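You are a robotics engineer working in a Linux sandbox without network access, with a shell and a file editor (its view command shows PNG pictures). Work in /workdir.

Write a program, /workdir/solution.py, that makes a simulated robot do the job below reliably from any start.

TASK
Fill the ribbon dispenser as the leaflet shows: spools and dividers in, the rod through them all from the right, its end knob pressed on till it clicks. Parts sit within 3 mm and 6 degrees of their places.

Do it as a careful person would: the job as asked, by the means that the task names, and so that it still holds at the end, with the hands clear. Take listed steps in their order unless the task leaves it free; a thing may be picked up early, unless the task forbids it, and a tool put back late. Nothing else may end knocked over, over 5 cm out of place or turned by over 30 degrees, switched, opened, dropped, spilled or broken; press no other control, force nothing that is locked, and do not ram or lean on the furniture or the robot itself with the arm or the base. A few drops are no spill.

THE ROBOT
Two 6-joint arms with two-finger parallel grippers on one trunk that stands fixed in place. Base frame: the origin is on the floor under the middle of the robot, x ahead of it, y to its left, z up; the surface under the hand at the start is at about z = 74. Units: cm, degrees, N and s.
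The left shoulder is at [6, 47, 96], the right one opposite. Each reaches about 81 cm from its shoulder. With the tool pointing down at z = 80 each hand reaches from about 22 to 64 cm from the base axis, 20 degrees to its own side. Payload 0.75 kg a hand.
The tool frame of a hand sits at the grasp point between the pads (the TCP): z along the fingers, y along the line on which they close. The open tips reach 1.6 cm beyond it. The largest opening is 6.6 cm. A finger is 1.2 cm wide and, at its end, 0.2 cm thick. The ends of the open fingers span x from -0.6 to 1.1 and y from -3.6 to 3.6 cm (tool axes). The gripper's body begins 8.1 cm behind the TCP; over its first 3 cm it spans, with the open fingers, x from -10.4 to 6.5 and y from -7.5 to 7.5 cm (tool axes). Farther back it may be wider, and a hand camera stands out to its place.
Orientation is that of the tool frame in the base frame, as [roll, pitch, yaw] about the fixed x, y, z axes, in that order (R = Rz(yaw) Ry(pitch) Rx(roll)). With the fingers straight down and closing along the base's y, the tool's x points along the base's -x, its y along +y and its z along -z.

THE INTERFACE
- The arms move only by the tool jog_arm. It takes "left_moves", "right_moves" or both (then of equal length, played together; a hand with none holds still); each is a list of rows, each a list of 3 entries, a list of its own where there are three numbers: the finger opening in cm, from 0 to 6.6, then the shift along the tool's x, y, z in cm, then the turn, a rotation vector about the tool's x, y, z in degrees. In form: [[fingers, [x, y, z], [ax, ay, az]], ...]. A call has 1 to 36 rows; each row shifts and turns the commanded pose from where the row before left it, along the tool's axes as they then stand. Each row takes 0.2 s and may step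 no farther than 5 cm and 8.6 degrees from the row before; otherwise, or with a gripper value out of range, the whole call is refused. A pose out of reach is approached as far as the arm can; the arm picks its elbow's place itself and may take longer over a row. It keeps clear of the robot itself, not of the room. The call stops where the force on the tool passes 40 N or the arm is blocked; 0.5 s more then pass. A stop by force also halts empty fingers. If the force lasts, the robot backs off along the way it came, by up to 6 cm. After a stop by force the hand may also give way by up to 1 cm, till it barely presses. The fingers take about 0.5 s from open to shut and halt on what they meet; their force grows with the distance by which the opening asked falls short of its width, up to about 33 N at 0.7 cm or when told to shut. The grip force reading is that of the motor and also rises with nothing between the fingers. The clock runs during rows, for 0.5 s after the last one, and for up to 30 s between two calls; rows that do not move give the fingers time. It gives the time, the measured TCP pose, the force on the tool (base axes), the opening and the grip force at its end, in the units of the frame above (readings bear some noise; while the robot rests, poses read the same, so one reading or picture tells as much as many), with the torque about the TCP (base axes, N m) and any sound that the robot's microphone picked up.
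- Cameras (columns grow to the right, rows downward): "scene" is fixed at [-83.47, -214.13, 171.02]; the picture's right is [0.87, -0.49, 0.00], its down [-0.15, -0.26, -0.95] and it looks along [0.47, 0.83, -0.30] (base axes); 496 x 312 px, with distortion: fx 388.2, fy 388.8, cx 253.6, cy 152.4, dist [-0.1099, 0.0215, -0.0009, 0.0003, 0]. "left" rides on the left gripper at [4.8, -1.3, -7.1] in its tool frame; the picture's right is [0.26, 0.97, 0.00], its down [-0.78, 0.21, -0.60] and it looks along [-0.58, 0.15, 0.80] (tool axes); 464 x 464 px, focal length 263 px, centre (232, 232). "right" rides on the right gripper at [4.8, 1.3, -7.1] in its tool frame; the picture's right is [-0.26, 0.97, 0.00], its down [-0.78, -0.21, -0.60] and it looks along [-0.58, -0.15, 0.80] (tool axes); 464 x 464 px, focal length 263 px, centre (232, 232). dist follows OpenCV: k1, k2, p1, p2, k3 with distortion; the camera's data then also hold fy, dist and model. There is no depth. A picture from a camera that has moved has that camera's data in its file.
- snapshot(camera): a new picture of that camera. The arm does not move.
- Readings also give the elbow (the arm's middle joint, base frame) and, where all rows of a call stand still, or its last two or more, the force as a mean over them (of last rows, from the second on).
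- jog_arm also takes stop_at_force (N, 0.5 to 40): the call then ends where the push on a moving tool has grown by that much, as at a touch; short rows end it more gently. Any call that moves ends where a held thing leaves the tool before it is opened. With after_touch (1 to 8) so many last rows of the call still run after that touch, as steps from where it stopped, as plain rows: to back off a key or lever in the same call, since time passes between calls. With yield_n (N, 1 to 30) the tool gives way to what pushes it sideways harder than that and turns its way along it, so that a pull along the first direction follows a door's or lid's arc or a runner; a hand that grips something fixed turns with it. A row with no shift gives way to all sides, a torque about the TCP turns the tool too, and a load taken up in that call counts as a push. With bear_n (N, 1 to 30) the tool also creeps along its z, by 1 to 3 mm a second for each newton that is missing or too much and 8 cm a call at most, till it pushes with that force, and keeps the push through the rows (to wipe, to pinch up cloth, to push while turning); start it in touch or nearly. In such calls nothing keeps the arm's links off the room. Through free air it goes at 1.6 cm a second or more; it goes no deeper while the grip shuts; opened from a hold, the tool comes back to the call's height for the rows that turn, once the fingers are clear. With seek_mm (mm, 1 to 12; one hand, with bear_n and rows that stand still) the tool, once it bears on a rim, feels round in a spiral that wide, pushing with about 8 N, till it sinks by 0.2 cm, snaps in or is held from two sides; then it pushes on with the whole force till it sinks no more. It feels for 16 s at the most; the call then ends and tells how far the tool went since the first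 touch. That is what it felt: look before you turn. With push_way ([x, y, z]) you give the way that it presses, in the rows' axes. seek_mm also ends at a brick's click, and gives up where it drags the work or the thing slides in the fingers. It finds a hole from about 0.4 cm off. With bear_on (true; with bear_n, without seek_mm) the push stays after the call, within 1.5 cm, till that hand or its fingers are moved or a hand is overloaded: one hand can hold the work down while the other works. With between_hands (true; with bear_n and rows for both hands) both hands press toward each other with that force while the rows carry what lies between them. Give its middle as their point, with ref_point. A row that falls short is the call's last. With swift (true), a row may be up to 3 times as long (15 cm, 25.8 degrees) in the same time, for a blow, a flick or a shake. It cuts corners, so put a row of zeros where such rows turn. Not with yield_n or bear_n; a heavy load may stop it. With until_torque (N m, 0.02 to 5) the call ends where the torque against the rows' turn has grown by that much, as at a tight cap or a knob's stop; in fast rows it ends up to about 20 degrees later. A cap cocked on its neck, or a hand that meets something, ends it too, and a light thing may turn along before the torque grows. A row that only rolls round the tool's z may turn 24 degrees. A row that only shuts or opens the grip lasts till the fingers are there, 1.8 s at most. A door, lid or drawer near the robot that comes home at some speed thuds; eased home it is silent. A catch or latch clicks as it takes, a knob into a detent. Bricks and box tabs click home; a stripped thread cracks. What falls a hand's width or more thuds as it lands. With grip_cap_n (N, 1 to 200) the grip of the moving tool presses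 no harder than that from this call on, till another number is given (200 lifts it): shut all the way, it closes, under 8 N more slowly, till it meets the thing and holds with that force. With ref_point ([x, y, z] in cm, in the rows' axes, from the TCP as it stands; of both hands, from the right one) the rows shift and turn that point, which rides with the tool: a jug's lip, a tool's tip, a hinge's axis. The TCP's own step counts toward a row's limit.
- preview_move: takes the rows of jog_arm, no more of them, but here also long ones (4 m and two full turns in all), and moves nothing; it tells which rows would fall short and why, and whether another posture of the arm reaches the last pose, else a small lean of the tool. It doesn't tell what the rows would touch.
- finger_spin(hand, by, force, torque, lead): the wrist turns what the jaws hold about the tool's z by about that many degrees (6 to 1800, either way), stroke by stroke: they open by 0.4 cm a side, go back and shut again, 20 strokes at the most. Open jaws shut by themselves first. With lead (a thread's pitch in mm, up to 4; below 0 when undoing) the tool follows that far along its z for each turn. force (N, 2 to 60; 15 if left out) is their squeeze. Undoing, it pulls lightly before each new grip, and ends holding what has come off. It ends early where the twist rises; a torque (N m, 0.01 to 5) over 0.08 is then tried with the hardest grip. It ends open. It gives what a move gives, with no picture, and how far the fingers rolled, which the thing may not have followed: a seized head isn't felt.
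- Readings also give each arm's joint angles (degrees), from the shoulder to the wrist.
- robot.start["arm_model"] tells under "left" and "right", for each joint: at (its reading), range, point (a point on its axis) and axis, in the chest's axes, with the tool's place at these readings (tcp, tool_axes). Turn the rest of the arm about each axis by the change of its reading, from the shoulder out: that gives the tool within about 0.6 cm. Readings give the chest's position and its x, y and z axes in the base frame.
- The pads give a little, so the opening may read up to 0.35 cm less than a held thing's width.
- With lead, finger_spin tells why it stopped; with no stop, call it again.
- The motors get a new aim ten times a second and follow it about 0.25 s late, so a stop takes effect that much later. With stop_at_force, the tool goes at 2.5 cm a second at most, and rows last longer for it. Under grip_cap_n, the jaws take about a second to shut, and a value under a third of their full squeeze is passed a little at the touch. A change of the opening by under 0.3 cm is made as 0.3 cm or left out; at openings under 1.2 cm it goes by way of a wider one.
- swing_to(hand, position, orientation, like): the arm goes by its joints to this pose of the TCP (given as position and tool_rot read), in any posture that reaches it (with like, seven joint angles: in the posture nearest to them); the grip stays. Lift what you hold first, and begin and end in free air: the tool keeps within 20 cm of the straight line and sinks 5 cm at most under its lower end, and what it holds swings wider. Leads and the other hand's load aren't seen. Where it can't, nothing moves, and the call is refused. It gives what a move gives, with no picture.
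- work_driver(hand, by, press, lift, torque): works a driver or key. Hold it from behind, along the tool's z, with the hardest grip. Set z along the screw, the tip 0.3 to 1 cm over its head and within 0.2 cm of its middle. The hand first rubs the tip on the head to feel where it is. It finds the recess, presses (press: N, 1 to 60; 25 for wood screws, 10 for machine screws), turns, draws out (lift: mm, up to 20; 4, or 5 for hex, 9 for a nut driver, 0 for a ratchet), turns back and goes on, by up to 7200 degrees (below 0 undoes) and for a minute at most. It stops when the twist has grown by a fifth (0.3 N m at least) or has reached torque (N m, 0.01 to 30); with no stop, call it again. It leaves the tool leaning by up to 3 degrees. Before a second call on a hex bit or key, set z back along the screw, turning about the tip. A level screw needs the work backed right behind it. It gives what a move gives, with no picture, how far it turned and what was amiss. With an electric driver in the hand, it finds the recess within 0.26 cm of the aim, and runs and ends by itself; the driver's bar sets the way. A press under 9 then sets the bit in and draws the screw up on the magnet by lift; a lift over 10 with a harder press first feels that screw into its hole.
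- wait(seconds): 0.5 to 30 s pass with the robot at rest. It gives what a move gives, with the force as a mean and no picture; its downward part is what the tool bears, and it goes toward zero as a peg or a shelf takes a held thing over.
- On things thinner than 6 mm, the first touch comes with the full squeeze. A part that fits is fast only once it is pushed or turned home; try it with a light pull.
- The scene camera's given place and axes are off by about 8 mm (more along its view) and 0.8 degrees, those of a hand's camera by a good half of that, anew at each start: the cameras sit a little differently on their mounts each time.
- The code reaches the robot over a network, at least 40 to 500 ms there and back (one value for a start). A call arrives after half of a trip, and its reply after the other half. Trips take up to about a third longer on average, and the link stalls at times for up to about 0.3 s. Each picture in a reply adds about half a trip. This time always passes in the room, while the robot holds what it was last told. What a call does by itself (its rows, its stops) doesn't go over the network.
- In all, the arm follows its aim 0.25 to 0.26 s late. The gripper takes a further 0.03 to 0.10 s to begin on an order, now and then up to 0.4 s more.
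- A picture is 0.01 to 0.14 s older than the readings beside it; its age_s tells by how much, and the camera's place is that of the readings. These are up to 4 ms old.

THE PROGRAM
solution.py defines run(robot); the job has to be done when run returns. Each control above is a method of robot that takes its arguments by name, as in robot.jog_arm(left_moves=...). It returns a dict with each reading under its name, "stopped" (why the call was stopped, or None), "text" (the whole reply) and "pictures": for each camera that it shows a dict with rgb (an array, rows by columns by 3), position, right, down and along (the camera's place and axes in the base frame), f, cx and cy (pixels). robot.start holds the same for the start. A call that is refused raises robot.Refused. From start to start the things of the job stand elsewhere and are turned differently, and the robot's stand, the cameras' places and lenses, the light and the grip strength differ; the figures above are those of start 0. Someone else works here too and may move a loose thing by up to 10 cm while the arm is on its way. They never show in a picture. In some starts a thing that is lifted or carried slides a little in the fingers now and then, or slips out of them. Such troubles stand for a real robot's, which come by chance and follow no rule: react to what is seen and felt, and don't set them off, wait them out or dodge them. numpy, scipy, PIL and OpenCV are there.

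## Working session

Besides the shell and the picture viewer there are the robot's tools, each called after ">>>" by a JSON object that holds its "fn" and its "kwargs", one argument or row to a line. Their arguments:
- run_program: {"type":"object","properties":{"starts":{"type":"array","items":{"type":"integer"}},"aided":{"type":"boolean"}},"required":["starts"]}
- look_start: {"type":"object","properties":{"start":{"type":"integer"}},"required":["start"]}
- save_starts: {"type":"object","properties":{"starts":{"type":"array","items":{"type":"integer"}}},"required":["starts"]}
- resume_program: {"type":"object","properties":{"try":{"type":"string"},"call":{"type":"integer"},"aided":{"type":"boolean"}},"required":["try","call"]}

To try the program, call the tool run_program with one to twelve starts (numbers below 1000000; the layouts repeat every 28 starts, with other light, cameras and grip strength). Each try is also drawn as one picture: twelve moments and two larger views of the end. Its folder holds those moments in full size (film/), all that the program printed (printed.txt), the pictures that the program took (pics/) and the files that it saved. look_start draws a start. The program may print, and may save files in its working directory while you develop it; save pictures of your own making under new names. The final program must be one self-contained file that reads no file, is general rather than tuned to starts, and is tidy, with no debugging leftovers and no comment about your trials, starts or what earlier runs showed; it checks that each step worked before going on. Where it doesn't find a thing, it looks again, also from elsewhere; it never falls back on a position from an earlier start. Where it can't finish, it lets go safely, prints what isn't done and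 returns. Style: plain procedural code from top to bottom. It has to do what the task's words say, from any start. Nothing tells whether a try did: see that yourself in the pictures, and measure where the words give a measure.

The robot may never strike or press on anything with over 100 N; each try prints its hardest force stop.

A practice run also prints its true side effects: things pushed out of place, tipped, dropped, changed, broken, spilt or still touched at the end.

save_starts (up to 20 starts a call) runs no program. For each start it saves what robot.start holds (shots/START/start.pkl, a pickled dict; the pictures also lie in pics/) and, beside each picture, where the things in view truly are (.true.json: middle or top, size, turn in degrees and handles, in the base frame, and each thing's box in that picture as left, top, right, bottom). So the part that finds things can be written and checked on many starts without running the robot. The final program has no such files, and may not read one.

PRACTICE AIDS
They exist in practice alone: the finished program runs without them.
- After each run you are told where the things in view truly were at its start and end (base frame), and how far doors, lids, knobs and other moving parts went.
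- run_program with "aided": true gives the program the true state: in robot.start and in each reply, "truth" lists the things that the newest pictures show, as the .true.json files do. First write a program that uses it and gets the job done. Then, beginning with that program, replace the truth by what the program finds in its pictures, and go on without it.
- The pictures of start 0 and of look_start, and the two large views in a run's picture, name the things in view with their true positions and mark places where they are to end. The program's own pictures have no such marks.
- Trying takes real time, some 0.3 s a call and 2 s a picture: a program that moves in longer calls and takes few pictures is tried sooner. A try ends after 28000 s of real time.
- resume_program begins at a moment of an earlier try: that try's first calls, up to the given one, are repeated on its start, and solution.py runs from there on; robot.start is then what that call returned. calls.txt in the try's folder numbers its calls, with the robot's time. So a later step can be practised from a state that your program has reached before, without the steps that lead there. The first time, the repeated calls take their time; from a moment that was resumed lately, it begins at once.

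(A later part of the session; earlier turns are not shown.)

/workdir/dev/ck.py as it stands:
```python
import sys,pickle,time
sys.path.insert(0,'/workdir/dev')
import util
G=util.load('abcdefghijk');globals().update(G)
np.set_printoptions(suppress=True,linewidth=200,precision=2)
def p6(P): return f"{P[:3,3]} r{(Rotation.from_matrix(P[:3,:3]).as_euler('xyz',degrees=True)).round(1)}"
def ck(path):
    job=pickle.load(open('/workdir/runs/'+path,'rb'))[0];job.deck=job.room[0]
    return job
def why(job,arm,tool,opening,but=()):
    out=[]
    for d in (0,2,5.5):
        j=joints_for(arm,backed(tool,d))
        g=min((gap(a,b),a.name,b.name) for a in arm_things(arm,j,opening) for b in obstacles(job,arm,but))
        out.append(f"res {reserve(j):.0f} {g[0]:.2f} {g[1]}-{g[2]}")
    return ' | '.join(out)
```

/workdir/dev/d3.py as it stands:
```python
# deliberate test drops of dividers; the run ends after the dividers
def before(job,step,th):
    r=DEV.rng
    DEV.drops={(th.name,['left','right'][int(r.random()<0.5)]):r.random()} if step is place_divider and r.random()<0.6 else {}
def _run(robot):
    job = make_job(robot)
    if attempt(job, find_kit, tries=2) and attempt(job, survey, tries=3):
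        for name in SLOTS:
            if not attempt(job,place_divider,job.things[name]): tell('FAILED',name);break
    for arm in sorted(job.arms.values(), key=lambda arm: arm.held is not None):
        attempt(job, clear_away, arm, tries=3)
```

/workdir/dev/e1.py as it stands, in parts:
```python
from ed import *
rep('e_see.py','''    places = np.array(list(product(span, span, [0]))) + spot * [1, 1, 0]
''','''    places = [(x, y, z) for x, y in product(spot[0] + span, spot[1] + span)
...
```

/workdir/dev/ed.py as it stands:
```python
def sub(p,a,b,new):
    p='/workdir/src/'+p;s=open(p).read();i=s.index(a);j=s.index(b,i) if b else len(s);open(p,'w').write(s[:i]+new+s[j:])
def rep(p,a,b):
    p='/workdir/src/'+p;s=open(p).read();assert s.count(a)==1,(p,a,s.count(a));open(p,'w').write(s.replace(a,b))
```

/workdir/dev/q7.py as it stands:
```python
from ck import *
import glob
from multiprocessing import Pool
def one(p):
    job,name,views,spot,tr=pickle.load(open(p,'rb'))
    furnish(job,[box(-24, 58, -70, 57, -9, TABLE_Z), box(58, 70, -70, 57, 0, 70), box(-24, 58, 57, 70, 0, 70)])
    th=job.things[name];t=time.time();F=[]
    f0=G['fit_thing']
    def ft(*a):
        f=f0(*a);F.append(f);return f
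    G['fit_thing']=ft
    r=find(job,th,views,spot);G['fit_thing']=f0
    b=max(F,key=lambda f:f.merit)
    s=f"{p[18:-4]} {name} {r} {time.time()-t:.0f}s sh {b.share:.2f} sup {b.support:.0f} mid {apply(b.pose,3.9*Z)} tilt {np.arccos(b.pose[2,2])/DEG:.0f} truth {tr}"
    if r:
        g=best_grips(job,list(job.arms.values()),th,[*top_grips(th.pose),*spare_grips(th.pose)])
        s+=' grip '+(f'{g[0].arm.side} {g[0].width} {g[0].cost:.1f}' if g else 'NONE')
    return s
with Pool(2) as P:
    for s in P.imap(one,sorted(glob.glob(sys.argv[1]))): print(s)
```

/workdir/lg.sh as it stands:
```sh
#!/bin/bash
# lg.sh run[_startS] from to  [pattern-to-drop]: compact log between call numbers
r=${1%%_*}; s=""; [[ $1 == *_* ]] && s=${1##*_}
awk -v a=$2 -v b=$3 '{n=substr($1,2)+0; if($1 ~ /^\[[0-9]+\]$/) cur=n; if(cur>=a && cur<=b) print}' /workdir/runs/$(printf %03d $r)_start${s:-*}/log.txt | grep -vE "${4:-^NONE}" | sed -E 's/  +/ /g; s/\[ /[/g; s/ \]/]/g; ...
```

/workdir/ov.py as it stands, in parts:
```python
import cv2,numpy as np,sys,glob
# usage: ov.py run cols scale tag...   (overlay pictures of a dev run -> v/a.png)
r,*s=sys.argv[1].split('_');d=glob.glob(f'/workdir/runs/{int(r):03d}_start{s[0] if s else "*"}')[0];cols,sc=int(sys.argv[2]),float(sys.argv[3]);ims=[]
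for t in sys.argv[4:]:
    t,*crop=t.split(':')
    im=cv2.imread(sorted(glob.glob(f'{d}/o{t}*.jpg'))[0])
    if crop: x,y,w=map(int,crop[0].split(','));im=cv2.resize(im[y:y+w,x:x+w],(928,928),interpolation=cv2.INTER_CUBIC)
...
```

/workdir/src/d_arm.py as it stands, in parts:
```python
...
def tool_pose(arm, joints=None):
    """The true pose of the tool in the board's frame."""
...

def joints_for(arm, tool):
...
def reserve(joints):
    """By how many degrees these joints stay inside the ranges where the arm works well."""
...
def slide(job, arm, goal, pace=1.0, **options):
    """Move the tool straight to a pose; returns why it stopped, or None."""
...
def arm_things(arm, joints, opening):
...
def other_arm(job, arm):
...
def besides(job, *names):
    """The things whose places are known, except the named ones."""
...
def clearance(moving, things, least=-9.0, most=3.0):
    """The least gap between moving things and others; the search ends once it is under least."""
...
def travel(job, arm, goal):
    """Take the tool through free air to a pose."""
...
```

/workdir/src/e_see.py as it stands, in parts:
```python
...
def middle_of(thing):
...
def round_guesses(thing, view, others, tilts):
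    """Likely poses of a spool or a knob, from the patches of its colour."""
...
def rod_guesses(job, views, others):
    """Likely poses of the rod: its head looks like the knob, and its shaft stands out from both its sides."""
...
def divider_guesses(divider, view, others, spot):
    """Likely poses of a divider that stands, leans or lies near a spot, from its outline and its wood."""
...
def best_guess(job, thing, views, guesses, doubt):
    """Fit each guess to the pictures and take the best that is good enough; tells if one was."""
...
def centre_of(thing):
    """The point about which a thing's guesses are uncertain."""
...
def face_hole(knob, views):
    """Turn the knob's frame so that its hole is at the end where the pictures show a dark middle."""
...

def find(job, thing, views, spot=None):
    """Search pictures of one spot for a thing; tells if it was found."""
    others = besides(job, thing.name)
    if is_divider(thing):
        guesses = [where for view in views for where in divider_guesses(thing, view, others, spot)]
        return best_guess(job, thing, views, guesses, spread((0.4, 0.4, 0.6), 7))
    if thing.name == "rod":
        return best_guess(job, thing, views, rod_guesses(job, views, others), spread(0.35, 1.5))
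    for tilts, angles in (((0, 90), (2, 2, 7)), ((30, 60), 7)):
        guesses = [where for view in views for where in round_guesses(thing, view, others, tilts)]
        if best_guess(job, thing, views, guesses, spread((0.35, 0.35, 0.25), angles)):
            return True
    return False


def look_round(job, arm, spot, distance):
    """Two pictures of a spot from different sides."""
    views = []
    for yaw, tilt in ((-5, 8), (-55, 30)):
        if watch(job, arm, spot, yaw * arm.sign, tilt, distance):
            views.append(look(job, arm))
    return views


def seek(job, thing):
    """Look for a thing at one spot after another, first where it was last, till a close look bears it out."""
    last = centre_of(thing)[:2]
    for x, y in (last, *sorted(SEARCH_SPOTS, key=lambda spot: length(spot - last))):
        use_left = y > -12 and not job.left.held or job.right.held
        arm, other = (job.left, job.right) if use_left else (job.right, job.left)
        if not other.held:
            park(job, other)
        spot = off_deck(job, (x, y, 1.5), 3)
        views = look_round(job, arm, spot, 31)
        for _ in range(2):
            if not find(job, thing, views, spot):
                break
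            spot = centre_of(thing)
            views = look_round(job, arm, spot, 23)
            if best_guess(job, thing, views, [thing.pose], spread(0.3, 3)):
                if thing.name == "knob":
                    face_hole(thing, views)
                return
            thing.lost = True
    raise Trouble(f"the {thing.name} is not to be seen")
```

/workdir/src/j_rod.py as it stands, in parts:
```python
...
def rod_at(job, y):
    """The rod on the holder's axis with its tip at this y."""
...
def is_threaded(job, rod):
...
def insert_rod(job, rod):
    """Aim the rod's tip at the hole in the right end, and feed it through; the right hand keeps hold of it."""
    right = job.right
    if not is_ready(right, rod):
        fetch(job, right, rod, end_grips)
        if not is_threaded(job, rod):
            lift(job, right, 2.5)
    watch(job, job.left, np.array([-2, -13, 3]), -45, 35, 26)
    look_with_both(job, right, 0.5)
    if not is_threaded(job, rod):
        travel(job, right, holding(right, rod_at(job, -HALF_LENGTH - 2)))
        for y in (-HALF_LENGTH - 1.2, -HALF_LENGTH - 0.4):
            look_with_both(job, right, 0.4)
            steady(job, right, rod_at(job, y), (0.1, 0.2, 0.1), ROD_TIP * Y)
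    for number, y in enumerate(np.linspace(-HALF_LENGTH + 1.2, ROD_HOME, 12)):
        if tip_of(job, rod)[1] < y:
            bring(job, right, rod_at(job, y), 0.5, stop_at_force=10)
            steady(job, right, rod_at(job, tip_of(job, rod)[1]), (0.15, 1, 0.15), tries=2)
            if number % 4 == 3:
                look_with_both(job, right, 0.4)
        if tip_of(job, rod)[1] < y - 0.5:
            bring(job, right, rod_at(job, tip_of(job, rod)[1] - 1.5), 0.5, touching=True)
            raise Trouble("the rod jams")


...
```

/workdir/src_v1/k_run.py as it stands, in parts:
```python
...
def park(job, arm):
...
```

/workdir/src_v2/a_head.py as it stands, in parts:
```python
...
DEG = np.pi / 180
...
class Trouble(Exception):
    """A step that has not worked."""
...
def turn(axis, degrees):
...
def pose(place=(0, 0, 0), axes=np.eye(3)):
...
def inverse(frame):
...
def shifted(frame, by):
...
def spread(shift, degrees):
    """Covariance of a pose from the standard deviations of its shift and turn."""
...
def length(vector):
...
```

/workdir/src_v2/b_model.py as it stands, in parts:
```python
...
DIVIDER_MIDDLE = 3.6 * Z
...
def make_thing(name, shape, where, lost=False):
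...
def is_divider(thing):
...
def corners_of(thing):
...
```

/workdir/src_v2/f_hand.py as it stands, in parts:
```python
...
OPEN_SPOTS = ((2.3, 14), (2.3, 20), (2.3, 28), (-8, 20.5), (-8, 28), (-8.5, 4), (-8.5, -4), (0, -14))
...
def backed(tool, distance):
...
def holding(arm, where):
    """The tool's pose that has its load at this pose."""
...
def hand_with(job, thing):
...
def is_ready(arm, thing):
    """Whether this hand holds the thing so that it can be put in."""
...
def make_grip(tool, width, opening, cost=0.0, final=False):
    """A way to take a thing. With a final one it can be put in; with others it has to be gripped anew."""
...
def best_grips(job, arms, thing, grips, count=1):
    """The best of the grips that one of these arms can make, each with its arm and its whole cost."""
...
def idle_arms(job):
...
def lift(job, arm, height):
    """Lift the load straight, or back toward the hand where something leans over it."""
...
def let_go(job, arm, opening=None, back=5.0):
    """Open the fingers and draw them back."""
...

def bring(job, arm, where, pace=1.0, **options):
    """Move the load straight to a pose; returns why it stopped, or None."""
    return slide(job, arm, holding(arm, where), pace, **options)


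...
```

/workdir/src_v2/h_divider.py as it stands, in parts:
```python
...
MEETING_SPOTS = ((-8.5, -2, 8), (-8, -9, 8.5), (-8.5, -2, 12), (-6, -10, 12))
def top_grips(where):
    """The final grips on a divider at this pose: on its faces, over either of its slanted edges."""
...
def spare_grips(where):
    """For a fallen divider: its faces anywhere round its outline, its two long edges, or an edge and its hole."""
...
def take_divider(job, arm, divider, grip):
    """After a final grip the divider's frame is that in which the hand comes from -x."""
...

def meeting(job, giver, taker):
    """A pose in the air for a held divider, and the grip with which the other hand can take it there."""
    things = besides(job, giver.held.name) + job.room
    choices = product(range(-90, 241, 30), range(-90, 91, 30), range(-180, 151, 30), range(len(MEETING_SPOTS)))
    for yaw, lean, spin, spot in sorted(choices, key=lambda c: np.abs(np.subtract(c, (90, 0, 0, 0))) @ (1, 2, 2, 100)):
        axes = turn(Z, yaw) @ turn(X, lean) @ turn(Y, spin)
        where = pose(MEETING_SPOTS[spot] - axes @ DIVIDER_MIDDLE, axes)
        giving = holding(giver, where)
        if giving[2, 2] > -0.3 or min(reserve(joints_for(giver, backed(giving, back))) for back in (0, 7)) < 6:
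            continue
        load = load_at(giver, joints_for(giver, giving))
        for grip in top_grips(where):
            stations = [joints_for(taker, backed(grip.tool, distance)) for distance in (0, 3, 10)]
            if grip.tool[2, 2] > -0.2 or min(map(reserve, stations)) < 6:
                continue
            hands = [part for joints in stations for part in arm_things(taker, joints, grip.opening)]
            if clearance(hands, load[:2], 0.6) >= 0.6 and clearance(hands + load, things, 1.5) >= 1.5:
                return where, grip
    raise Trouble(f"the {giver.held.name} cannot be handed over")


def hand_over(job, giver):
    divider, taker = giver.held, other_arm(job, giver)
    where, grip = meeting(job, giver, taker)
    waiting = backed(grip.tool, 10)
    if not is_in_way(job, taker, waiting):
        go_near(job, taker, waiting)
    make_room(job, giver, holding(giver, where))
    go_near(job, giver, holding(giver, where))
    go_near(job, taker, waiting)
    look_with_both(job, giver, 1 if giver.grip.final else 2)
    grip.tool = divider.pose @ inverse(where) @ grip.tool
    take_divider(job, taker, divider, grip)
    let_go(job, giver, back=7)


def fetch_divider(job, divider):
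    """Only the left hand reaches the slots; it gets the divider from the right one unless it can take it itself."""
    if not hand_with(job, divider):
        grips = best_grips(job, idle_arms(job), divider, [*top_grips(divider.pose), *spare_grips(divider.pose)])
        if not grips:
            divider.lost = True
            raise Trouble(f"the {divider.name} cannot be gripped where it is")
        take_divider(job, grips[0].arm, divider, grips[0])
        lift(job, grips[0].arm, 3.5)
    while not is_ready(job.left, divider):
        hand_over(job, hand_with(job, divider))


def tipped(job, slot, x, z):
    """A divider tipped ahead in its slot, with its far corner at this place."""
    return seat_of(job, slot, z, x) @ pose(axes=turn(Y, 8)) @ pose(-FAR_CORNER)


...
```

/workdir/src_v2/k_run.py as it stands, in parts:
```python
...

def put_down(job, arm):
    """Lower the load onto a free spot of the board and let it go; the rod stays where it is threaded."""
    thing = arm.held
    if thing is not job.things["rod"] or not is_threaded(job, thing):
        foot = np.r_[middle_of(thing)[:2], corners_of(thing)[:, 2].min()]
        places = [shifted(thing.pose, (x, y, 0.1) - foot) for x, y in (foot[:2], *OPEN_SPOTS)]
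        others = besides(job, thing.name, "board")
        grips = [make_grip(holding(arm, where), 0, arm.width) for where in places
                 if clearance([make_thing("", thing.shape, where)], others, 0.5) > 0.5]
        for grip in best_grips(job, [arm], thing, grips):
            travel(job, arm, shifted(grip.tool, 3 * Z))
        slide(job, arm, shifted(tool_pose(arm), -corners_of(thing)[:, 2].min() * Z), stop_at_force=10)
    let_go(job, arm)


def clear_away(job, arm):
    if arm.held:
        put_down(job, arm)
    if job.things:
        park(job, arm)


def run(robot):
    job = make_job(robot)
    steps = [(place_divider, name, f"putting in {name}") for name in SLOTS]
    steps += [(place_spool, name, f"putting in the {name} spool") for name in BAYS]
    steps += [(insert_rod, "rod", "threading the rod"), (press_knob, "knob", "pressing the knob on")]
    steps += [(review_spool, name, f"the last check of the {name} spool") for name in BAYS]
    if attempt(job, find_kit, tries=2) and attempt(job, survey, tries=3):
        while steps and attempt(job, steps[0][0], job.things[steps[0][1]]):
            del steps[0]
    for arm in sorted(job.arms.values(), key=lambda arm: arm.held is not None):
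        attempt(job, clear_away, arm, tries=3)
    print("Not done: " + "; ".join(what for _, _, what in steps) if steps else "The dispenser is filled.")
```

```bash
cd /workdir/dev && cat > e2.py <<'E'
from ed import *
sub('e_see.py','def find(job','def look_round','''def find(job, thing, views, spot=None):
    """Search pictures of one spot for a thing; tells if it was found."""
    others, known = besides(job, thing.name), [] if thing.lost else [thing.pose]
    thing.lost = True
    if is_divider(thing):
        guesses = [where for view in views for where in divider_guesses(thing, view, others, spot)]
        return best_guess(job, thing, views, known + guesses, spread((0.4, 0.4, 0.6), 7))
    if thing.name == "rod":
        return best_guess(job, thing, views, known + rod_guesses(job, views, others), spread(0.35, 1.5))
    for tilts, angles in (((0, 90), (2, 2, 7)), ((30, 60), 7)):
        guesses = [where for view in views for where in round_guesses(thing, view, others, tilts)]
        if best_guess(job, thing, views, known + guesses, spread((0.35, 0.35, 0.25), angles)):
            return True
    return False


''')
sub('e_see.py','''        views = look_round(job, arm, spot, 31)
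''','''    raise Trouble(f"the {thing.name} is not to be seen")''','''        for distance in (31, 23, 23):
            views, known = look_round(job, arm, spot, distance), not thing.lost
            if not find(job, thing, views, spot):
                break
            if known and length(centre_of(thing) - spot) < 1.5:
                if thing.name == "knob":
                    face_hole(thing, views)
                return
            spot = centre_of(thing)
        thing.lost = True
''')
E
python3 e2.py; cat > q17.py <<'E'
# for which spare grips is there a meeting?
from ck import *
from multiprocessing import Pool
def one(a):
    path,side=a
    job=ck(path);d=job.things['divider 2'];out=[]
    giver=job.arms[side];taker=other_arm(job,giver);giver.held=d
    gs=[g for g in spare_grips(pose())]
    for g in gs:
        ang=np.round(np.arctan2(g.tool[0,2],-g.tool[2,2])/DEG)
        if g.width==0.4 and g.cost>1.6: continue
        if g.width!=0.4 and not (abs(abs(g.tool[1,2])-1)<1e-3 or abs(abs(g.tool[1,2])-np.cos(45*DEG))<1e-3): continue
        giver.hold=inverse(g.tool);giver.grip=g;giver.width=g.width;t=time.time()
        try: w,k=meeting(job,giver,taker);r=f'{w[2,3]:.0f}'+('' if k.final else 'n')
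        except Trouble: r='-'
        out.append((g.width,ang,r))
    s=f'{path} {side}\n'
    s+='  face '+' '.join(f'{a[1]:.0f}:{a[2]}/{b[2]}' for a,b in zip(out[:36:2],out[1:36:2]))+'\n'
    s+='  pinch '+' '.join(f'{a[0]}:' *(i%12==0)+a[2] for i,a in enumerate(out[36:]))
    return s
with Pool(2) as P:
    for s in P.imap(one,[(p,s) for p in sys.argv[1:] for s in ('left','right')]): print(s)
E
OMP_NUM_THREADS=1 OPENBLAS_NUM_THREADS=1 timeout 550 python3 q17.py 028_start82/ck_place_1.pkl 028_start58/ck_place_1.pkl
```

```text
028_start82/ck_place_1.pkl left
  face 0:-/- 20:-/4 40:4/4 60:4/4 80:-/- 100:-/- 120:6/6 140:8/8 160:14/12 180:14/14 -160:12/14 -140:8/8 -120:6/6 -100:-/- -80:-/- -60:4/4 -40:4/4 -20:4/-
  pinch 6.2:- - 5 6 8 12 8 8 6 5 - - 6.2:- - 6 6 8 12 14 8 6 6 - - 2.12:6 6 7 6 6 6 6 6 7 6 6 6 2.52:- - 6 6 8 12 8 8 6 6 - - 2.52:- - 6 6 8 14 11 8 6 6 - -
028_start82/ck_place_1.pkl right
  face 0:-/- 20:-/4 40:4/4 60:5/5 80:-/- 100:-/- 120:8/8 140:8/8 160:8/8 180:14/14 -160:8/8 -140:8/8 -120:6/8 -100:-/- -80:-/- -60:5/5 -40:4/4 -20:4/-
  pinch 6.2:- - 5 5 10 8 10 10 6 6 - - 6.2:- - 5 6 10 8 10 10 7 5 - - 2.12:6 6 5 5 6 6 6 6 5 5 6 6 2.52:- - 5 5 10 8 8 10 6 6 - - 2.52:- - 5 5 10 8 10 10 5 5 - -
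028_start58/ck_place_1.pkl left
  face 0:-/- 20:-/4 40:4/4 60:4/4 80:-/- 100:-/- 120:6/6 140:8/8 160:8/12 180:14/14 -160:12/8 -140:8/8 -120:8/8 -100:-/- -80:-/- -60:4/4 -40:4/4 -20:4/-
  pinch 6.2:- - 5 5 8 11 8 8 5 5 - - 6.2:- - 5 5 8 11 8 8 5 5 - - 2.12:8 6 5 5 6 5 8 6 5 5 5 5 2.52:- - 5 5 11 11 8 8 5 5 - - 2.52:- - 5 5 8 11 8 8 5 5 - -
028_start58/ck_place_1.pkl right
  face 0:-/- 20:-/4 40:4/4 60:4/4 80:-/- 100:-/- 120:6/6 140:8/8 160:8/12 180:14/14 -160:12/8 -140:8/8 -120:6/6 -100:-/- -80:-/- -60:4/4 -40:4/4 -20:4/-
  pinch 6.2:- - 5 5 8 8 10 10 5 5 - - 6.2:- - 5 5 8 8 10 10 5 5 - - 2.12:6 6 5 5 6 6 6 5 5 5 6 6 2.52:- - 5 5 8 8 8 8 5 5 - - 2.52:- - 5 5 8 8 10 10 5 5 - -
```

```bash
cd /workdir/dev && cat > e3.py <<'E'
from ed import *
sub('h_divider.py','def meeting(','def hand_over','''def meeting(job, giver, divider, hold):
    """A pose in the air for a divider held like this, and the other hand's grip on it there; or None."""
    taker, things = other_arm(job, giver), besides(job, divider.name) + job.room
    choices = product(range(-90, 241, 30), range(-90, 91, 30), range(-180, 180, 15), range(len(MEETING_SPOTS)))
    for yaw, lean, spin, spot in sorted(choices, key=lambda c: np.abs(np.subtract(c, (90, 0, 0, 0))) @ (1, 2, 2, 100)):
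        axes = turn(Z, yaw) @ turn(X, lean) @ turn(Y, spin)
        where = pose(MEETING_SPOTS[spot] - axes @ DIVIDER_MIDDLE, axes)
        giving, grips = where @ inverse(hold), [grip for grip in top_grips(where) if grip.tool[2, 2] < -0.05]
        if giving[2, 2] > -0.05 or min(reserve(joints_for(giver, backed(giving, back))) for back in (0, 7)) < 6:
            continue
        load = arm_things(giver, joints_for(giver, giving), giver.width if giver.held else 2.5)
        for grip in grips:
            stations = [joints_for(taker, backed(grip.tool, distance)) for distance in (0, 3, 10)]
            if min(map(reserve, stations)) < 6:
                continue
            hands = [part for joints in stations for part in arm_things(taker, joints, grip.opening)]
            moving = hands + load + [make_thing("load", divider.shape, where)]
            if clearance(hands, load, 0.6) >= 0.6 and clearance(moving, things, 1.5) >= 1.5:
                return where, grip
    return None


''')
E
python3 e3.py; sed -i 's/try: w,k=meeting(job,giver,taker);r=.*/m=meeting(job,giver,d,giver.hold);r=f"{m[0][2,3]:.0f}" if m else "-"/; /except Trouble: r/d' q17.py; time OMP_NUM_THREADS=1 OPENBLAS_NUM_THREADS=1 timeout 550 python3 q17.py 028_start82/ck_place_1.pkl
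```

```text
028_start82/ck_place_1.pkl left
  face 0:-/- 20:-/4 40:4/4 60:4/4 80:9/9 100:-/- 120:6/7 140:8/8 160:9/9 180:13/13 -160:9/9 -140:8/8 -120:6/6 -100:-/- -80:9/9 -60:4/4 -40:4/4 -20:4/-
  pinch 6.2:- - 6 6 8 10 8 8 6 6 - - 6.2:- - 6 6 9 9 9 8 6 6 - - 2.12:7 6 7 6 6 6 6 6 7 6 7 6 2.52:- - 6 6 9 9 8 8 6 6 - - 2.52:- - 6 6 8 13 9 8 6 6 - -
028_start82/ck_place_1.pkl right
  face 0:-/- 20:-/4 40:4/4 60:5/5 80:9/9 100:-/- 120:7/7 140:8/8 160:9/9 180:14/14 -160:9/9 -140:8/8 -120:6/7 -100:-/- -80:9/9 -60:5/5 -40:5/5 -20:5/-
  pinch 6.2:- - 5 6 10 9 9 7 6 5 - - 6.2:- - 5 6 7 9 9 7 6 5 - - 2.12:5 7 6 5 5 6 5 6 6 5 5 5 2.52:- - 5 6 10 9 8 7 5 5 - - 2.52:- - 5 5 7 8 9 7 6 5 - -
real	1m33.930s
user	3m4.245s
sys	0m0.184s
```

```bash
cd /workdir/dev && cat > e4.py <<'E'
from ed import *
rep('h_divider.py','''    where, grip = meeting(job, giver, taker)
''','''    plan = meeting(job, giver, divider, giver.hold)
    if plan is None:
        put_down(job, giver)
        raise Trouble(f"the {divider.name} could not be handed over")
    where, grip = plan
''')
sub('h_divider.py','def fetch_divider(','def tipped','''def divider_grip(job, divider):
    """The best grip on a divider that is final or lets the other hand take over."""
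    for grips, count in ((top_grips, 1), (spare_grips, 30)):
        for grip in best_grips(job, idle_arms(job), divider, grips(divider.pose), count):
            if grip.final or meeting(job, grip.arm, divider, inverse(grip.tool) @ divider.pose):
                return grip
    divider.lost = True
    raise Trouble(f"the {divider.name} cannot be gripped where it is")


def fetch_divider(job, divider):
    """Only the left hand reaches the slots; it gets the divider from the right one unless it can take it itself."""
    if not hand_with(job, divider):
        grip = divider_grip(job, divider)
        take_divider(job, grip.arm, divider, grip)
        lift(job, grip.arm, 3.5)
    while not is_ready(job.left, divider):
        hand_over(job, hand_with(job, divider))


''')
sub('k_run.py','def put_down(','def run(','''def clear_away(job, arm):
    """Leave the load where it is safe, and take the hand aside."""
    if arm.held and arm.held.name == "rod" and is_threaded(job, arm.held):
        let_go(job, arm)
    elif arm.held:
        put_down(job, arm)
    if job.things:
        park(job, arm)


''')
rep('f_hand.py','''def bring(job''','''def put_down(job, arm):
    """Lower the load as it is onto a free spot of the board and let it go."""
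    thing = arm.held
    foot = np.r_[middle_of(thing)[:2], corners_of(thing)[:, 2].min()]
    places = [shifted(thing.pose, (x, y, 0.1) - foot) for x, y in (foot[:2], *OPEN_SPOTS)]
    others = besides(job, thing.name, "board")
    grips = [make_grip(holding(arm, where), 0, arm.width) for where in places
             if clearance([make_thing("", thing.shape, where)], others, 0.5) > 0.5]
    for grip in best_grips(job, [arm], thing, grips):
        travel(job, arm, shifted(grip.tool, 3 * Z))
    slide(job, arm, shifted(tool_pose(arm), -corners_of(thing)[:, 2].min() * Z), stop_at_force=10)
    thing.lost = True
    let_go(job, arm)


def bring(job''')
rep('j_rod.py','''            bring(job, right, rod_at(job, y), 0.5, stop_at_force=10)
''','''            for _ in range(2):
                if not bring(job, right, rod_at(job, y), 0.5, stop_at_force=10):
                    break
''')
E
python3 e4.py; sed -i "s/^def _me(r,job,g,t): .*/def _me(r,job,g,*a): say('meeting',g.side,p6(r[0]) if r else None)/" hooks.py; cd ..; python3 build.py;  python3 build.py dev/hooks.py dev/att.py dev/d3.py
```

```text
2132 lines
unused: ['run']
2271 lines
```

>>> {"fn": "run_program", "kwargs": {
  "starts": [61,66,80,82,32,33,35,36],
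  "aided": true
}}

```text
start 61: the program ran to its end; ended at 841 s after 208 calls; force stops 0; side effects: ribbon divider is still touched; picture: runs/029_start61/film.png
truly, at the start (base frame, cm): red satin spool middle [55.3, 29.3, 77.3], turned 103.0 degrees; yellow satin spool middle [37.1, 32.9, 77.4], turned 100.0 degrees; green satin spool middle [62.3, 10.4, 76.5], turned 91.0 degrees; blue satin spool middle [59.1, 32.4, 75.1], turned -67.0 degrees; purple satin spool middle [42.9, 25.7, 77.4], turned 121.0 degrees; spool divider middle [50.5, -11.2, 78.8], turned -90.0 degrees; spool divider middle [50.5, -15.7, 78.8], turned -90.0 degrees; spool divider middle [50.5, -20.2, 78.8], turned -90.0 degrees; spool divider middle [50.5, -24.7, 78.8], turned -90.0 degrees; spool rod middle [32.6, -17.8, 76.9], turned -180.0 degrees; end knob middle [34.7, 19.3, 76.3], turned -72.0 degrees; ribbon holder middle [41.7, 3.8, 78.1], turned -90.0 degrees; ribbon dispenser board middle [41.7, 3.8, 75.5], turned -90.0 degrees; leaflet middle [73.6, -1.1, 87.3], turned -91.0 degrees
truly, at the end (base frame, cm): red satin spool middle [55.3, 29.3, 77.3], turned 103.0 degrees; yellow satin spool middle [37.1, 32.9, 77.4], turned 100.0 degrees; purple satin spool middle [42.9, 25.7, 77.4], turned 121.0 degrees; spool divider middle [41.8, 8.6, 80.0], turned 90.0 degrees; spool divider middle [21.3, 6.0, 77.2], turned 90.0 degrees; spool divider middle [50.5, -20.2, 78.8], turned -90.0 degrees; spool divider middle [50.5, -24.7, 78.8], turned -90.0 degrees; spool rod middle [32.6, -17.8, 76.9], turned -180.0 degrees; end knob middle [34.7, 19.3, 76.3], turned -72.0 degrees; ribbon holder middle [41.8, 3.8, 78.1], turned -90.0 degrees; ribbon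 dispenser board middle [41.7, 3.8, 75.5], turned -90.0 degrees
[44] Trouble: the divider 1 slipped out of the left hand [-8.84  4.65  5.87] r[ -0.2  32.6 -28.5]
[139] Trouble: the divider 2 slipped out of the left hand [-1.58  1.82  5.18] r[0.6 8.6 0.3]
[207] Trouble: the divider 2 is not to be seen 
[207] FAILED divider 2

start 66: the program ran to its end; ended at 741 s after 306 calls; force stops 0; side effects: none; picture: runs/029_start66/film.png
truly, at the start (base frame, cm): red satin spool middle [44.2, 32.8, 77.6], turned -90.0 degrees; yellow satin spool middle [33.7, 40.8, 77.6], turned -90.0 degrees; green satin spool middle [49.1, 27.0, 77.4], turned 142.0 degrees; blue satin spool middle [53.6, 33.3, 75.1], turned -65.0 degrees; purple satin spool middle [33.7, 32.8, 77.6], turned -90.0 degrees; spool divider middle [45.5, -6.2, 78.8], turned -90.0 degrees; spool divider middle [45.5, -10.7, 78.8], turned -90.0 degrees; spool divider middle [45.5, -15.2, 78.8], turned -90.0 degrees; spool divider middle [45.5, -19.7, 78.8], turned -90.0 degrees; spool rod middle [27.6, -12.8, 76.9], turned -180.0 degrees; end knob middle [29.7, 24.3, 76.3], turned -90.0 degrees; ribbon holder middle [36.7, 8.8, 78.1], turned -90.0 degrees; ribbon dispenser board middle [36.7, 8.8, 75.5], turned -90.0 degrees; leaflet middle [67.2, 22.2, 87.3], turned -100.0 degrees
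truly, at the end (base frame, cm): red satin spool middle [44.2, 32.8, 77.6], turned -90.0 degrees; yellow satin spool middle [33.7, 40.8, 77.6], turned -90.0 degrees; green satin spool middle [49.1, 27.0, 77.4], turned 142.0 degrees; blue satin spool middle [53.6, 33.3, 75.1], turned -65.0 degrees; purple satin spool middle [33.7, 32.8, 77.6], turned -90.0 degrees; spool divider middle [36.8, 13.7, 80.0], turned 90.0 degrees; spool divider middle [36.8, 10.5, 80.0], turned 90.0 degrees; spool divider middle [36.8, 7.3, 80.0], turned 90.0 degrees; spool divider middle [36.8, 4.1, 80.0], turned 90.0 degrees; spool rod middle [27.7, -12.8, 76.9], turned 180.0 degrees; end knob middle [29.7, 24.3, 76.3], turned -90.0 degrees; ribbon holder middle [36.8, 8.9, 78.1], turned -90.0 degrees; ribbon dispenser board middle [36.7, 8.8, 75.5], turned -90.0 degrees; leaflet middle [67.2, 22.2, 87.3], turned -100.0 degrees
[46] Trouble: the divider 1 slipped out of the left hand [-7.45  5.21  6.37] r[  6.4  24.2 -10.2]
[176] Trouble: the divider 3 slipped out of the right hand [ -9.07 -15.76   5.63] r[ 7.6 31.8 45.3]
[269] Trouble: the divider 4 slipped out of the left hand [-0.48 -4.29  4.37] r[ 1.4  8.4 -0. ]

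start 80: the program ran to its end; ended at 489 s after 234 calls; force stops 0; side effects: none; picture: runs/029_start80/film.png
truly, at the start (base frame, cm): red satin spool middle [58.2, 29.1, 76.5], turned 57.0 degrees; yellow satin spool middle [35.8, 43.8, 75.1], turned -56.0 degrees; green satin spool middle [48.1, 16.5, 77.4], turned 96.0 degrees; blue satin spool middle [50.6, 39.4, 77.4], turned 27.0 degrees; purple satin spool middle [38.1, 31.8, 77.4], turned 84.0 degrees; spool divider middle [50.5, -11.2, 78.8], turned -90.0 degrees; spool divider middle [50.5, -15.7, 78.8], turned -90.0 degrees; spool divider middle [50.5, -20.2, 78.8], turned -90.0 degrees; spool divider middle [50.5, -24.7, 78.8], turned -90.0 degrees; spool rod middle [32.6, -17.8, 76.9], turned -180.0 degrees; end knob middle [34.7, 19.3, 76.3], turned -90.0 degrees; ribbon holder middle [41.7, 3.8, 78.1], turned -90.0 degrees; ribbon dispenser board middle [41.7, 3.8, 75.5], turned -90.0 degrees
truly, at the end (base frame, cm): red satin spool middle [58.2, 29.1, 76.5], turned 57.0 degrees; yellow satin spool middle [35.8, 43.8, 75.1], turned -56.0 degrees; green satin spool middle [48.1, 16.5, 77.4], turned 96.0 degrees; blue satin spool middle [50.6, 39.4, 77.4], turned 27.0 degrees; purple satin spool middle [38.1, 31.8, 77.4], turned 84.0 degrees; spool divider middle [41.8, 8.6, 80.0], turned 90.0 degrees; spool divider middle [41.7, 5.4, 80.0], turned 90.0 degrees; spool divider middle [41.7, 2.2, 80.0], turned 90.0 degrees; spool divider middle [41.8, -1.0, 80.0], turned 90.0 degrees; spool rod middle [32.6, -17.8, 76.9], turned -180.0 degrees; end knob middle [34.7, 19.3, 76.3], turned -90.0 degrees; ribbon holder middle [41.8, 3.8, 78.1], turned -90.0 degrees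; ribbon dispenser board middle [41.7, 3.8, 75.5], turned -90.0 degrees
[84] Trouble: the divider 2 slipped out of the left hand [-5.15  2.12  6.75] r[ 1.2  9.2 -0.3]

start 82: the program ran to its end; ended at 948 s after 334 calls; force stops 0; side effects: none; picture: runs/029_start82/film.png
truly, at the start (base frame, cm): red satin spool middle [54.4, 31.0, 75.1], turned 70.0 degrees; yellow satin spool middle [33.7, 35.8, 77.6], turned -90.0 degrees; green satin spool middle [47.3, 15.5, 77.4], turned 43.0 degrees; blue satin spool middle [53.6, 36.0, 75.1], turned -46.0 degrees; purple satin spool middle [40.0, 25.1, 77.4], turned 120.0 degrees; spool divider middle [45.5, -11.2, 78.8], turned -90.0 degrees; spool divider middle [45.5, -15.7, 78.8], turned -90.0 degrees; spool divider middle [45.5, -20.2, 78.8], turned -90.0 degrees; spool divider middle [45.5, -24.7, 78.8], turned -90.0 degrees; spool rod middle [27.6, -17.8, 76.9], turned -180.0 degrees; end knob middle [29.7, 19.3, 76.3], turned -90.0 degrees; ribbon holder middle [36.7, 3.8, 78.1], turned -90.0 degrees; ribbon dispenser board middle [36.7, 3.8, 75.5], turned -90.0 degrees; leaflet middle [71.3, 14.9, 87.3], turned -90.0 degrees
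truly, at the end (base frame, cm): red satin spool middle [54.4, 31.0, 75.1], turned 70.0 degrees; yellow satin spool middle [33.7, 35.8, 77.6], turned -90.0 degrees; green satin spool middle [47.3, 15.5, 77.4], turned 43.0 degrees; blue satin spool middle [53.6, 36.0, 75.1], turned -46.0 degrees; purple satin spool middle [40.0, 25.1, 77.4], turned 120.0 degrees; spool divider middle [36.7, 8.7, 80.0], turned 90.0 degrees; spool divider middle [36.8, 5.5, 80.0], turned 90.0 degrees; spool divider middle [36.8, 2.3, 80.0], turned -90.0 degrees; spool divider middle [36.8, -0.9, 80.0], turned -90.0 degrees; spool rod middle [27.7, -17.8, 76.9], turned -180.0 degrees; end knob middle [29.7, 19.3, 76.3], turned -90.0 degrees; ribbon holder middle [36.8, 3.9, 78.1], turned -90.0 degrees; ribbon dispenser board middle [36.7, 3.8, 75.5], turned -90.0 degrees
[30] Trouble: the divider 1 slipped out of the right hand [ -9.4  -11.93   5.14] r[ 6.9 35.9 42.2]
[158] Trouble: the divider 3 slipped out of the left hand [-4.15 -1.01  6.49] r[1.1 7.8 0.9]
[263] Trouble: the divider 4 slipped out of the left hand [-10.57  -1.97   5.98] r[-17.   35.8 -58.4]

start 32: the program ran to its end; ended at 412 s after 188 calls; force stops 0; side effects: none; picture: runs/029_start32/film.png
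truly, at the start (base frame, cm): red satin spool middle [71.0, 27.0, 76.5], turned 74.0 degrees; yellow satin spool middle [38.7, 40.8, 77.6], turned -90.0 degrees; green satin spool middle [53.3, 17.7, 77.4], turned 72.0 degrees; blue satin spool middle [49.3, 35.7, 77.4], turned -91.0 degrees; purple satin spool middle [43.6, 30.3, 77.4], turned -161.0 degrees; spool divider middle [50.5, -6.2, 78.8], turned -90.0 degrees; spool divider middle [50.5, -10.7, 78.8], turned -90.0 degrees; spool divider middle [50.5, -15.2, 78.8], turned -90.0 degrees; spool divider middle [50.5, -19.7, 78.8], turned -90.0 degrees; spool rod middle [32.6, -12.8, 76.9], turned -180.0 degrees; end knob middle [34.7, 24.3, 76.3], turned -90.0 degrees; ribbon holder middle [41.7, 8.8, 78.1], turned -90.0 degrees; ribbon dispenser board middle [41.7, 8.8, 75.5], turned -90.0 degrees; leaflet middle [76.4, 7.1, 87.3], turned -109.0 degrees
truly, at the end (base frame, cm): red satin spool middle [71.0, 27.0, 76.5], turned 74.0 degrees; yellow satin spool middle [38.7, 40.8, 77.6], turned -90.0 degrees; green satin spool middle [53.3, 17.7, 77.4], turned 72.0 degrees; blue satin spool middle [49.3, 35.7, 77.4], turned -91.0 degrees; purple satin spool middle [43.6, 30.3, 77.4], turned -161.0 degrees; spool divider middle [41.8, 13.7, 80.0], turned 90.0 degrees; spool divider middle [41.8, 10.4, 80.0], turned 90.0 degrees; spool divider middle [41.8, 7.3, 80.0], turned 90.0 degrees; spool divider middle [41.8, 4.1, 80.0], turned 90.0 degrees; spool rod middle [32.6, -12.8, 76.9], turned -180.0 degrees; end knob middle [34.7, 24.3, 76.3], turned -90.0 degrees; ribbon holder middle [41.8, 8.9, 78.1], turned -90.0 degrees; ribbon dispenser board middle [41.7, 8.8, 75.5], turned -90.0 degrees

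start 33: the program ran to its end; ended at 546 s after 234 calls; force stops 0; side effects: none; picture: runs/029_start33/film.png
truly, at the start (base frame, cm): red satin spool middle [55.3, 29.3, 77.3], turned 103.0 degrees; yellow satin spool middle [37.1, 32.9, 77.4], turned 100.0 degrees; green satin spool middle [62.3, 10.4, 76.5], turned 91.0 degrees; blue satin spool middle [59.1, 32.4, 75.1], turned -67.0 degrees; purple satin spool middle [42.9, 25.7, 77.4], turned 121.0 degrees; spool divider middle [50.5, -11.2, 78.8], turned -90.0 degrees; spool divider middle [50.5, -15.7, 78.8], turned -90.0 degrees; spool divider middle [50.5, -20.2, 78.8], turned -90.0 degrees; spool divider middle [50.5, -24.7, 78.8], turned -90.0 degrees; spool rod middle [32.6, -17.8, 76.9], turned -180.0 degrees; end knob middle [34.7, 19.3, 76.3], turned -72.0 degrees; ribbon holder middle [41.7, 3.8, 78.1], turned -90.0 degrees; ribbon dispenser board middle [41.7, 3.8, 75.5], turned -90.0 degrees; leaflet middle [73.6, -1.1, 87.3], turned -91.0 degrees
truly, at the end (base frame, cm): red satin spool middle [55.3, 29.3, 77.3], turned 103.0 degrees; yellow satin spool middle [37.1, 32.9, 77.4], turned 100.0 degrees; green satin spool middle [62.3, 10.4, 76.5], turned 91.0 degrees; blue satin spool middle [59.1, 32.4, 75.1], turned -59.0 degrees; purple satin spool middle [42.9, 25.7, 77.4], turned 121.0 degrees; spool divider middle [41.8, 8.6, 80.0], turned 90.0 degrees; spool divider middle [41.8, 5.4, 80.0], turned 90.0 degrees; spool divider middle [41.8, 2.2, 80.0], turned 90.0 degrees; spool divider middle [41.8, -1.0, 80.0], turned 90.0 degrees; spool rod middle [32.6, -17.8, 76.9], turned -180.0 degrees; end knob middle [34.7, 19.3, 76.3], turned -13.0 degrees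; ribbon holder middle [41.8, 3.8, 78.1], turned -90.0 degrees; ribbon dispenser board middle [41.7, 3.8, 75.5], turned -90.0 degrees
[69] Trouble: the divider 2 slipped out of the right hand [ -8.41 -13.79   5.53] r[ 1.3 30.4 38.4]
[182] Trouble: the divider 4 slipped out of the right hand [ -4.23 -28.03   7.59] r[-3.1  2.5  1.4]

start 35: the program ran to its end; ended at 596 s after 242 calls; force stops 0; side effects: none; picture: runs/029_start35/film.png
truly, at the start (base frame, cm): red satin spool middle [52.9, 25.2, 77.4], turned -114.0 degrees; yellow satin spool middle [37.0, 39.2, 77.4], turned -55.0 degrees; green satin spool middle [51.3, 16.0, 77.4], turned 94.0 degrees; blue satin spool middle [49.9, 43.9, 75.1], turned 49.0 degrees; purple satin spool middle [36.4, 30.8, 77.4], turned 113.0 degrees; spool divider middle [50.5, -11.2, 78.8], turned -90.0 degrees; spool divider middle [50.5, -15.7, 78.8], turned -90.0 degrees; spool divider middle [50.5, -20.2, 78.8], turned -90.0 degrees; spool divider middle [50.5, -24.7, 78.8], turned -90.0 degrees; spool rod middle [32.6, -17.8, 76.9], turned -180.0 degrees; end knob middle [34.7, 19.3, 76.3], turned -102.0 degrees; ribbon holder middle [41.7, 3.8, 78.1], turned -90.0 degrees; ribbon dispenser board middle [41.7, 3.8, 75.5], turned -90.0 degrees
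truly, at the end (base frame, cm): red satin spool middle [52.9, 25.2, 77.4], turned -114.0 degrees; yellow satin spool middle [37.0, 39.2, 77.4], turned -55.0 degrees; green satin spool middle [51.3, 16.0, 77.4], turned 94.0 degrees; blue satin spool middle [49.9, 43.9, 75.1], turned 49.0 degrees; purple satin spool middle [36.4, 30.8, 77.4], turned 113.0 degrees; spool divider middle [41.8, 8.6, 80.0], turned 90.0 degrees; spool divider middle [41.8, 5.3, 80.0], turned 90.0 degrees; spool divider middle [41.8, 2.1, 80.0], turned 90.0 degrees; spool divider middle [41.8, -1.1, 80.0], turned 90.0 degrees; spool rod middle [32.6, -17.8, 76.9], turned -180.0 degrees; end knob middle [34.7, 19.3, 76.3], turned -6.0 degrees; ribbon holder middle [41.8, 3.7, 78.1], turned -90.0 degrees; ribbon dispenser board middle [41.7, 3.8, 75.5], turned -90.0 degrees
[165] Trouble: the divider 4 slipped out of the left hand [-10.97  -1.63   5.95] r[ -1.9  34.5 -34.6]

start 36: the program ran to its end; ended at 791 s after 317 calls; force stops 0; side effects: none; picture: runs/029_start36/film.png
truly, at the start (base frame, cm): red satin spool middle [49.9, 24.2, 77.4], turned 136.0 degrees; yellow satin spool middle [38.7, 35.8, 77.6], turned -90.0 degrees; green satin spool middle [50.8, 10.5, 77.4], turned -8.0 degrees; blue satin spool middle [60.5, 30.5, 76.5], turned 10.0 degrees; purple satin spool middle [43.5, 27.3, 77.4], turned 171.0 degrees; spool divider middle [50.5, -11.2, 78.8], turned -90.0 degrees; spool divider middle [50.5, -15.7, 78.8], turned -90.0 degrees; spool divider middle [50.5, -20.2, 78.8], turned -90.0 degrees; spool divider middle [50.5, -24.7, 78.8], turned -90.0 degrees; spool rod middle [32.6, -17.8, 76.9], turned -180.0 degrees; end knob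 middle [34.7, 19.3, 76.3], turned -90.0 degrees; ribbon holder middle [41.7, 3.8, 78.1], turned -90.0 degrees; ribbon dispenser board middle [41.7, 3.8, 75.5], turned -90.0 degrees; leaflet middle [76.2, 4.9, 87.3], turned -89.0 degrees
truly, at the end (base frame, cm): red satin spool middle [49.9, 24.2, 77.4], turned 136.0 degrees; yellow satin spool middle [38.7, 35.8, 77.6], turned -90.0 degrees; green satin spool middle [50.8, 10.5, 77.4], turned -8.0 degrees; blue satin spool middle [60.5, 30.5, 76.5], turned 10.0 degrees; spool divider middle [41.8, 8.5, 80.0], turned 90.0 degrees; spool divider middle [41.8, 5.3, 80.0], turned -90.0 degrees; spool divider middle [41.8, 2.1, 80.0], turned 90.0 degrees; spool divider middle [41.8, -1.1, 80.0], turned -90.0 degrees; spool rod middle [32.7, -17.8, 76.9], turned -180.0 degrees; end knob middle [34.7, 19.3, 76.3], turned -9.0 degrees; ribbon holder middle [41.8, 3.7, 78.1], turned -90.0 degrees; ribbon dispenser board middle [41.7, 3.8, 75.5], turned -90.0 degrees
[30] Trouble: the divider 1 slipped out of the right hand [  0.25 -15.01   4.98] r[-0.1  0.5 -1. ]
[106] Trouble: the divider 2 slipped out of the left hand [-10.35  -1.11   4.64] r[-16.1  10.8 -81.8]
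[176] Trouble: the divider 3 slipped out of the right hand [ -9.54 -10.2    5.48] r[12.1 22.  70.1]
[257] Trouble: the divider 4 slipped out of the left hand [-7.7  -3.24  6.17] r[  4.4  23.8 -14.4]
```

```bash
cd /workdir && W=200 ./lg.sh 29_61 139 210 'rows w|look |locate |checkp|best_guess' | cut -c1-150 | grep -v truth | awk '/find/{print prev; print} {prev=$0}' | cut -c1-120; grep truth runs/029_start61/log.txt | tail -1
```

```text
[144] move left miss [-0.07 0.06 0.17] 0.5 tip [-11.72 13.41 16.64]
[145] find divider 2 False 
[148] move left miss [0.01 -0.03 0.26] 0.6 tip [-14.61 11.54 16.73]
[149] find divider 2 False 
[152] move left miss [-0.15 0.03 -0.05] 0.6 tip [5.23 19.59 16.42]
[153] find divider 2 False 
[156] move left miss [-0. -0.16 0.38] 1.0 tip [-23.41 23.16 16.85]
[157] find divider 2 False 
[161] move right miss [-0.06 0.14 0.31] 1.0 tip [-9.87 -31.25 16.81]
[162] find divider 2 False 
[166] move left miss [0.01 -0.21 0.03] 0.5 tip [-4.6 35.36 16.5]
[167] find divider 2 False 
[171] move right miss [0.02 0.12 0.29] 1.1 tip [-22.78 -30.65 16.79]
[172] find divider 2 False 
[175] move right miss [-0.29 0.1 -0.29] 0.6 tip [7.91 -29.29 16.21]
[176] find divider 2 False 
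[180] move left miss [-0.04 0.14 -0.8] 0.9 tip [21.35 11.71 15.67]
[181] find divider 2 False 
[184] move left miss [-0.2 -0.16 -0.04] 0.7 tip [-23.08 39.12 20.85]
[185] find divider 2 False 
[188] move left miss [-0.01 0.02 -0.39] 0.8 tip [11. 39.26 18.55]
[189] find divider 2 False 
[192] move left miss [-0.25 -0.03 -0.46] 0.9 tip [-11.39 44.57 20.43]
[193] find divider 2 False 
[196] move left miss [-0.11 -0.06 -0.65] 0.7 tip [21.28 35.5 15.82]
[197] find divider 2 False 
[201] move right miss [-0.18 0.37 -0.41] 1.6 tip [-9.99 -51.02 16.09]
[202] find divider 2 False 
[206] move left miss [-0.06 0.03 -0.07] 0.2 tip [5.68 45.04 22.17]
[207] find divider 2 False 
[207]    truth [([-20.4, 2.2, 2.3], 90.0, 100)]
```

```bash
cd /workdir && python3 ov.py 29_61 3 0.5 155l 157l 170r 172r 147l 149l; cd dev; python3 q7.py '/workdir/runs/029_start61/find1[57][27].pkl' | cut -c1-200
```

```text
start61/find157 divider 2 False 18s sh 0.34 sup 86 mid [-19.13   0.45   1.74] tilt 104 truth [([-19.3, 2.2, 2.7], 89.0, 135)]
start61/find172 divider 2 False 18s sh 0.47 sup 109 mid [-21.78 -24.91   2.4 ] tilt 116 truth [([-19.3, 2.2, 2.6], 89.0, 131)]
```

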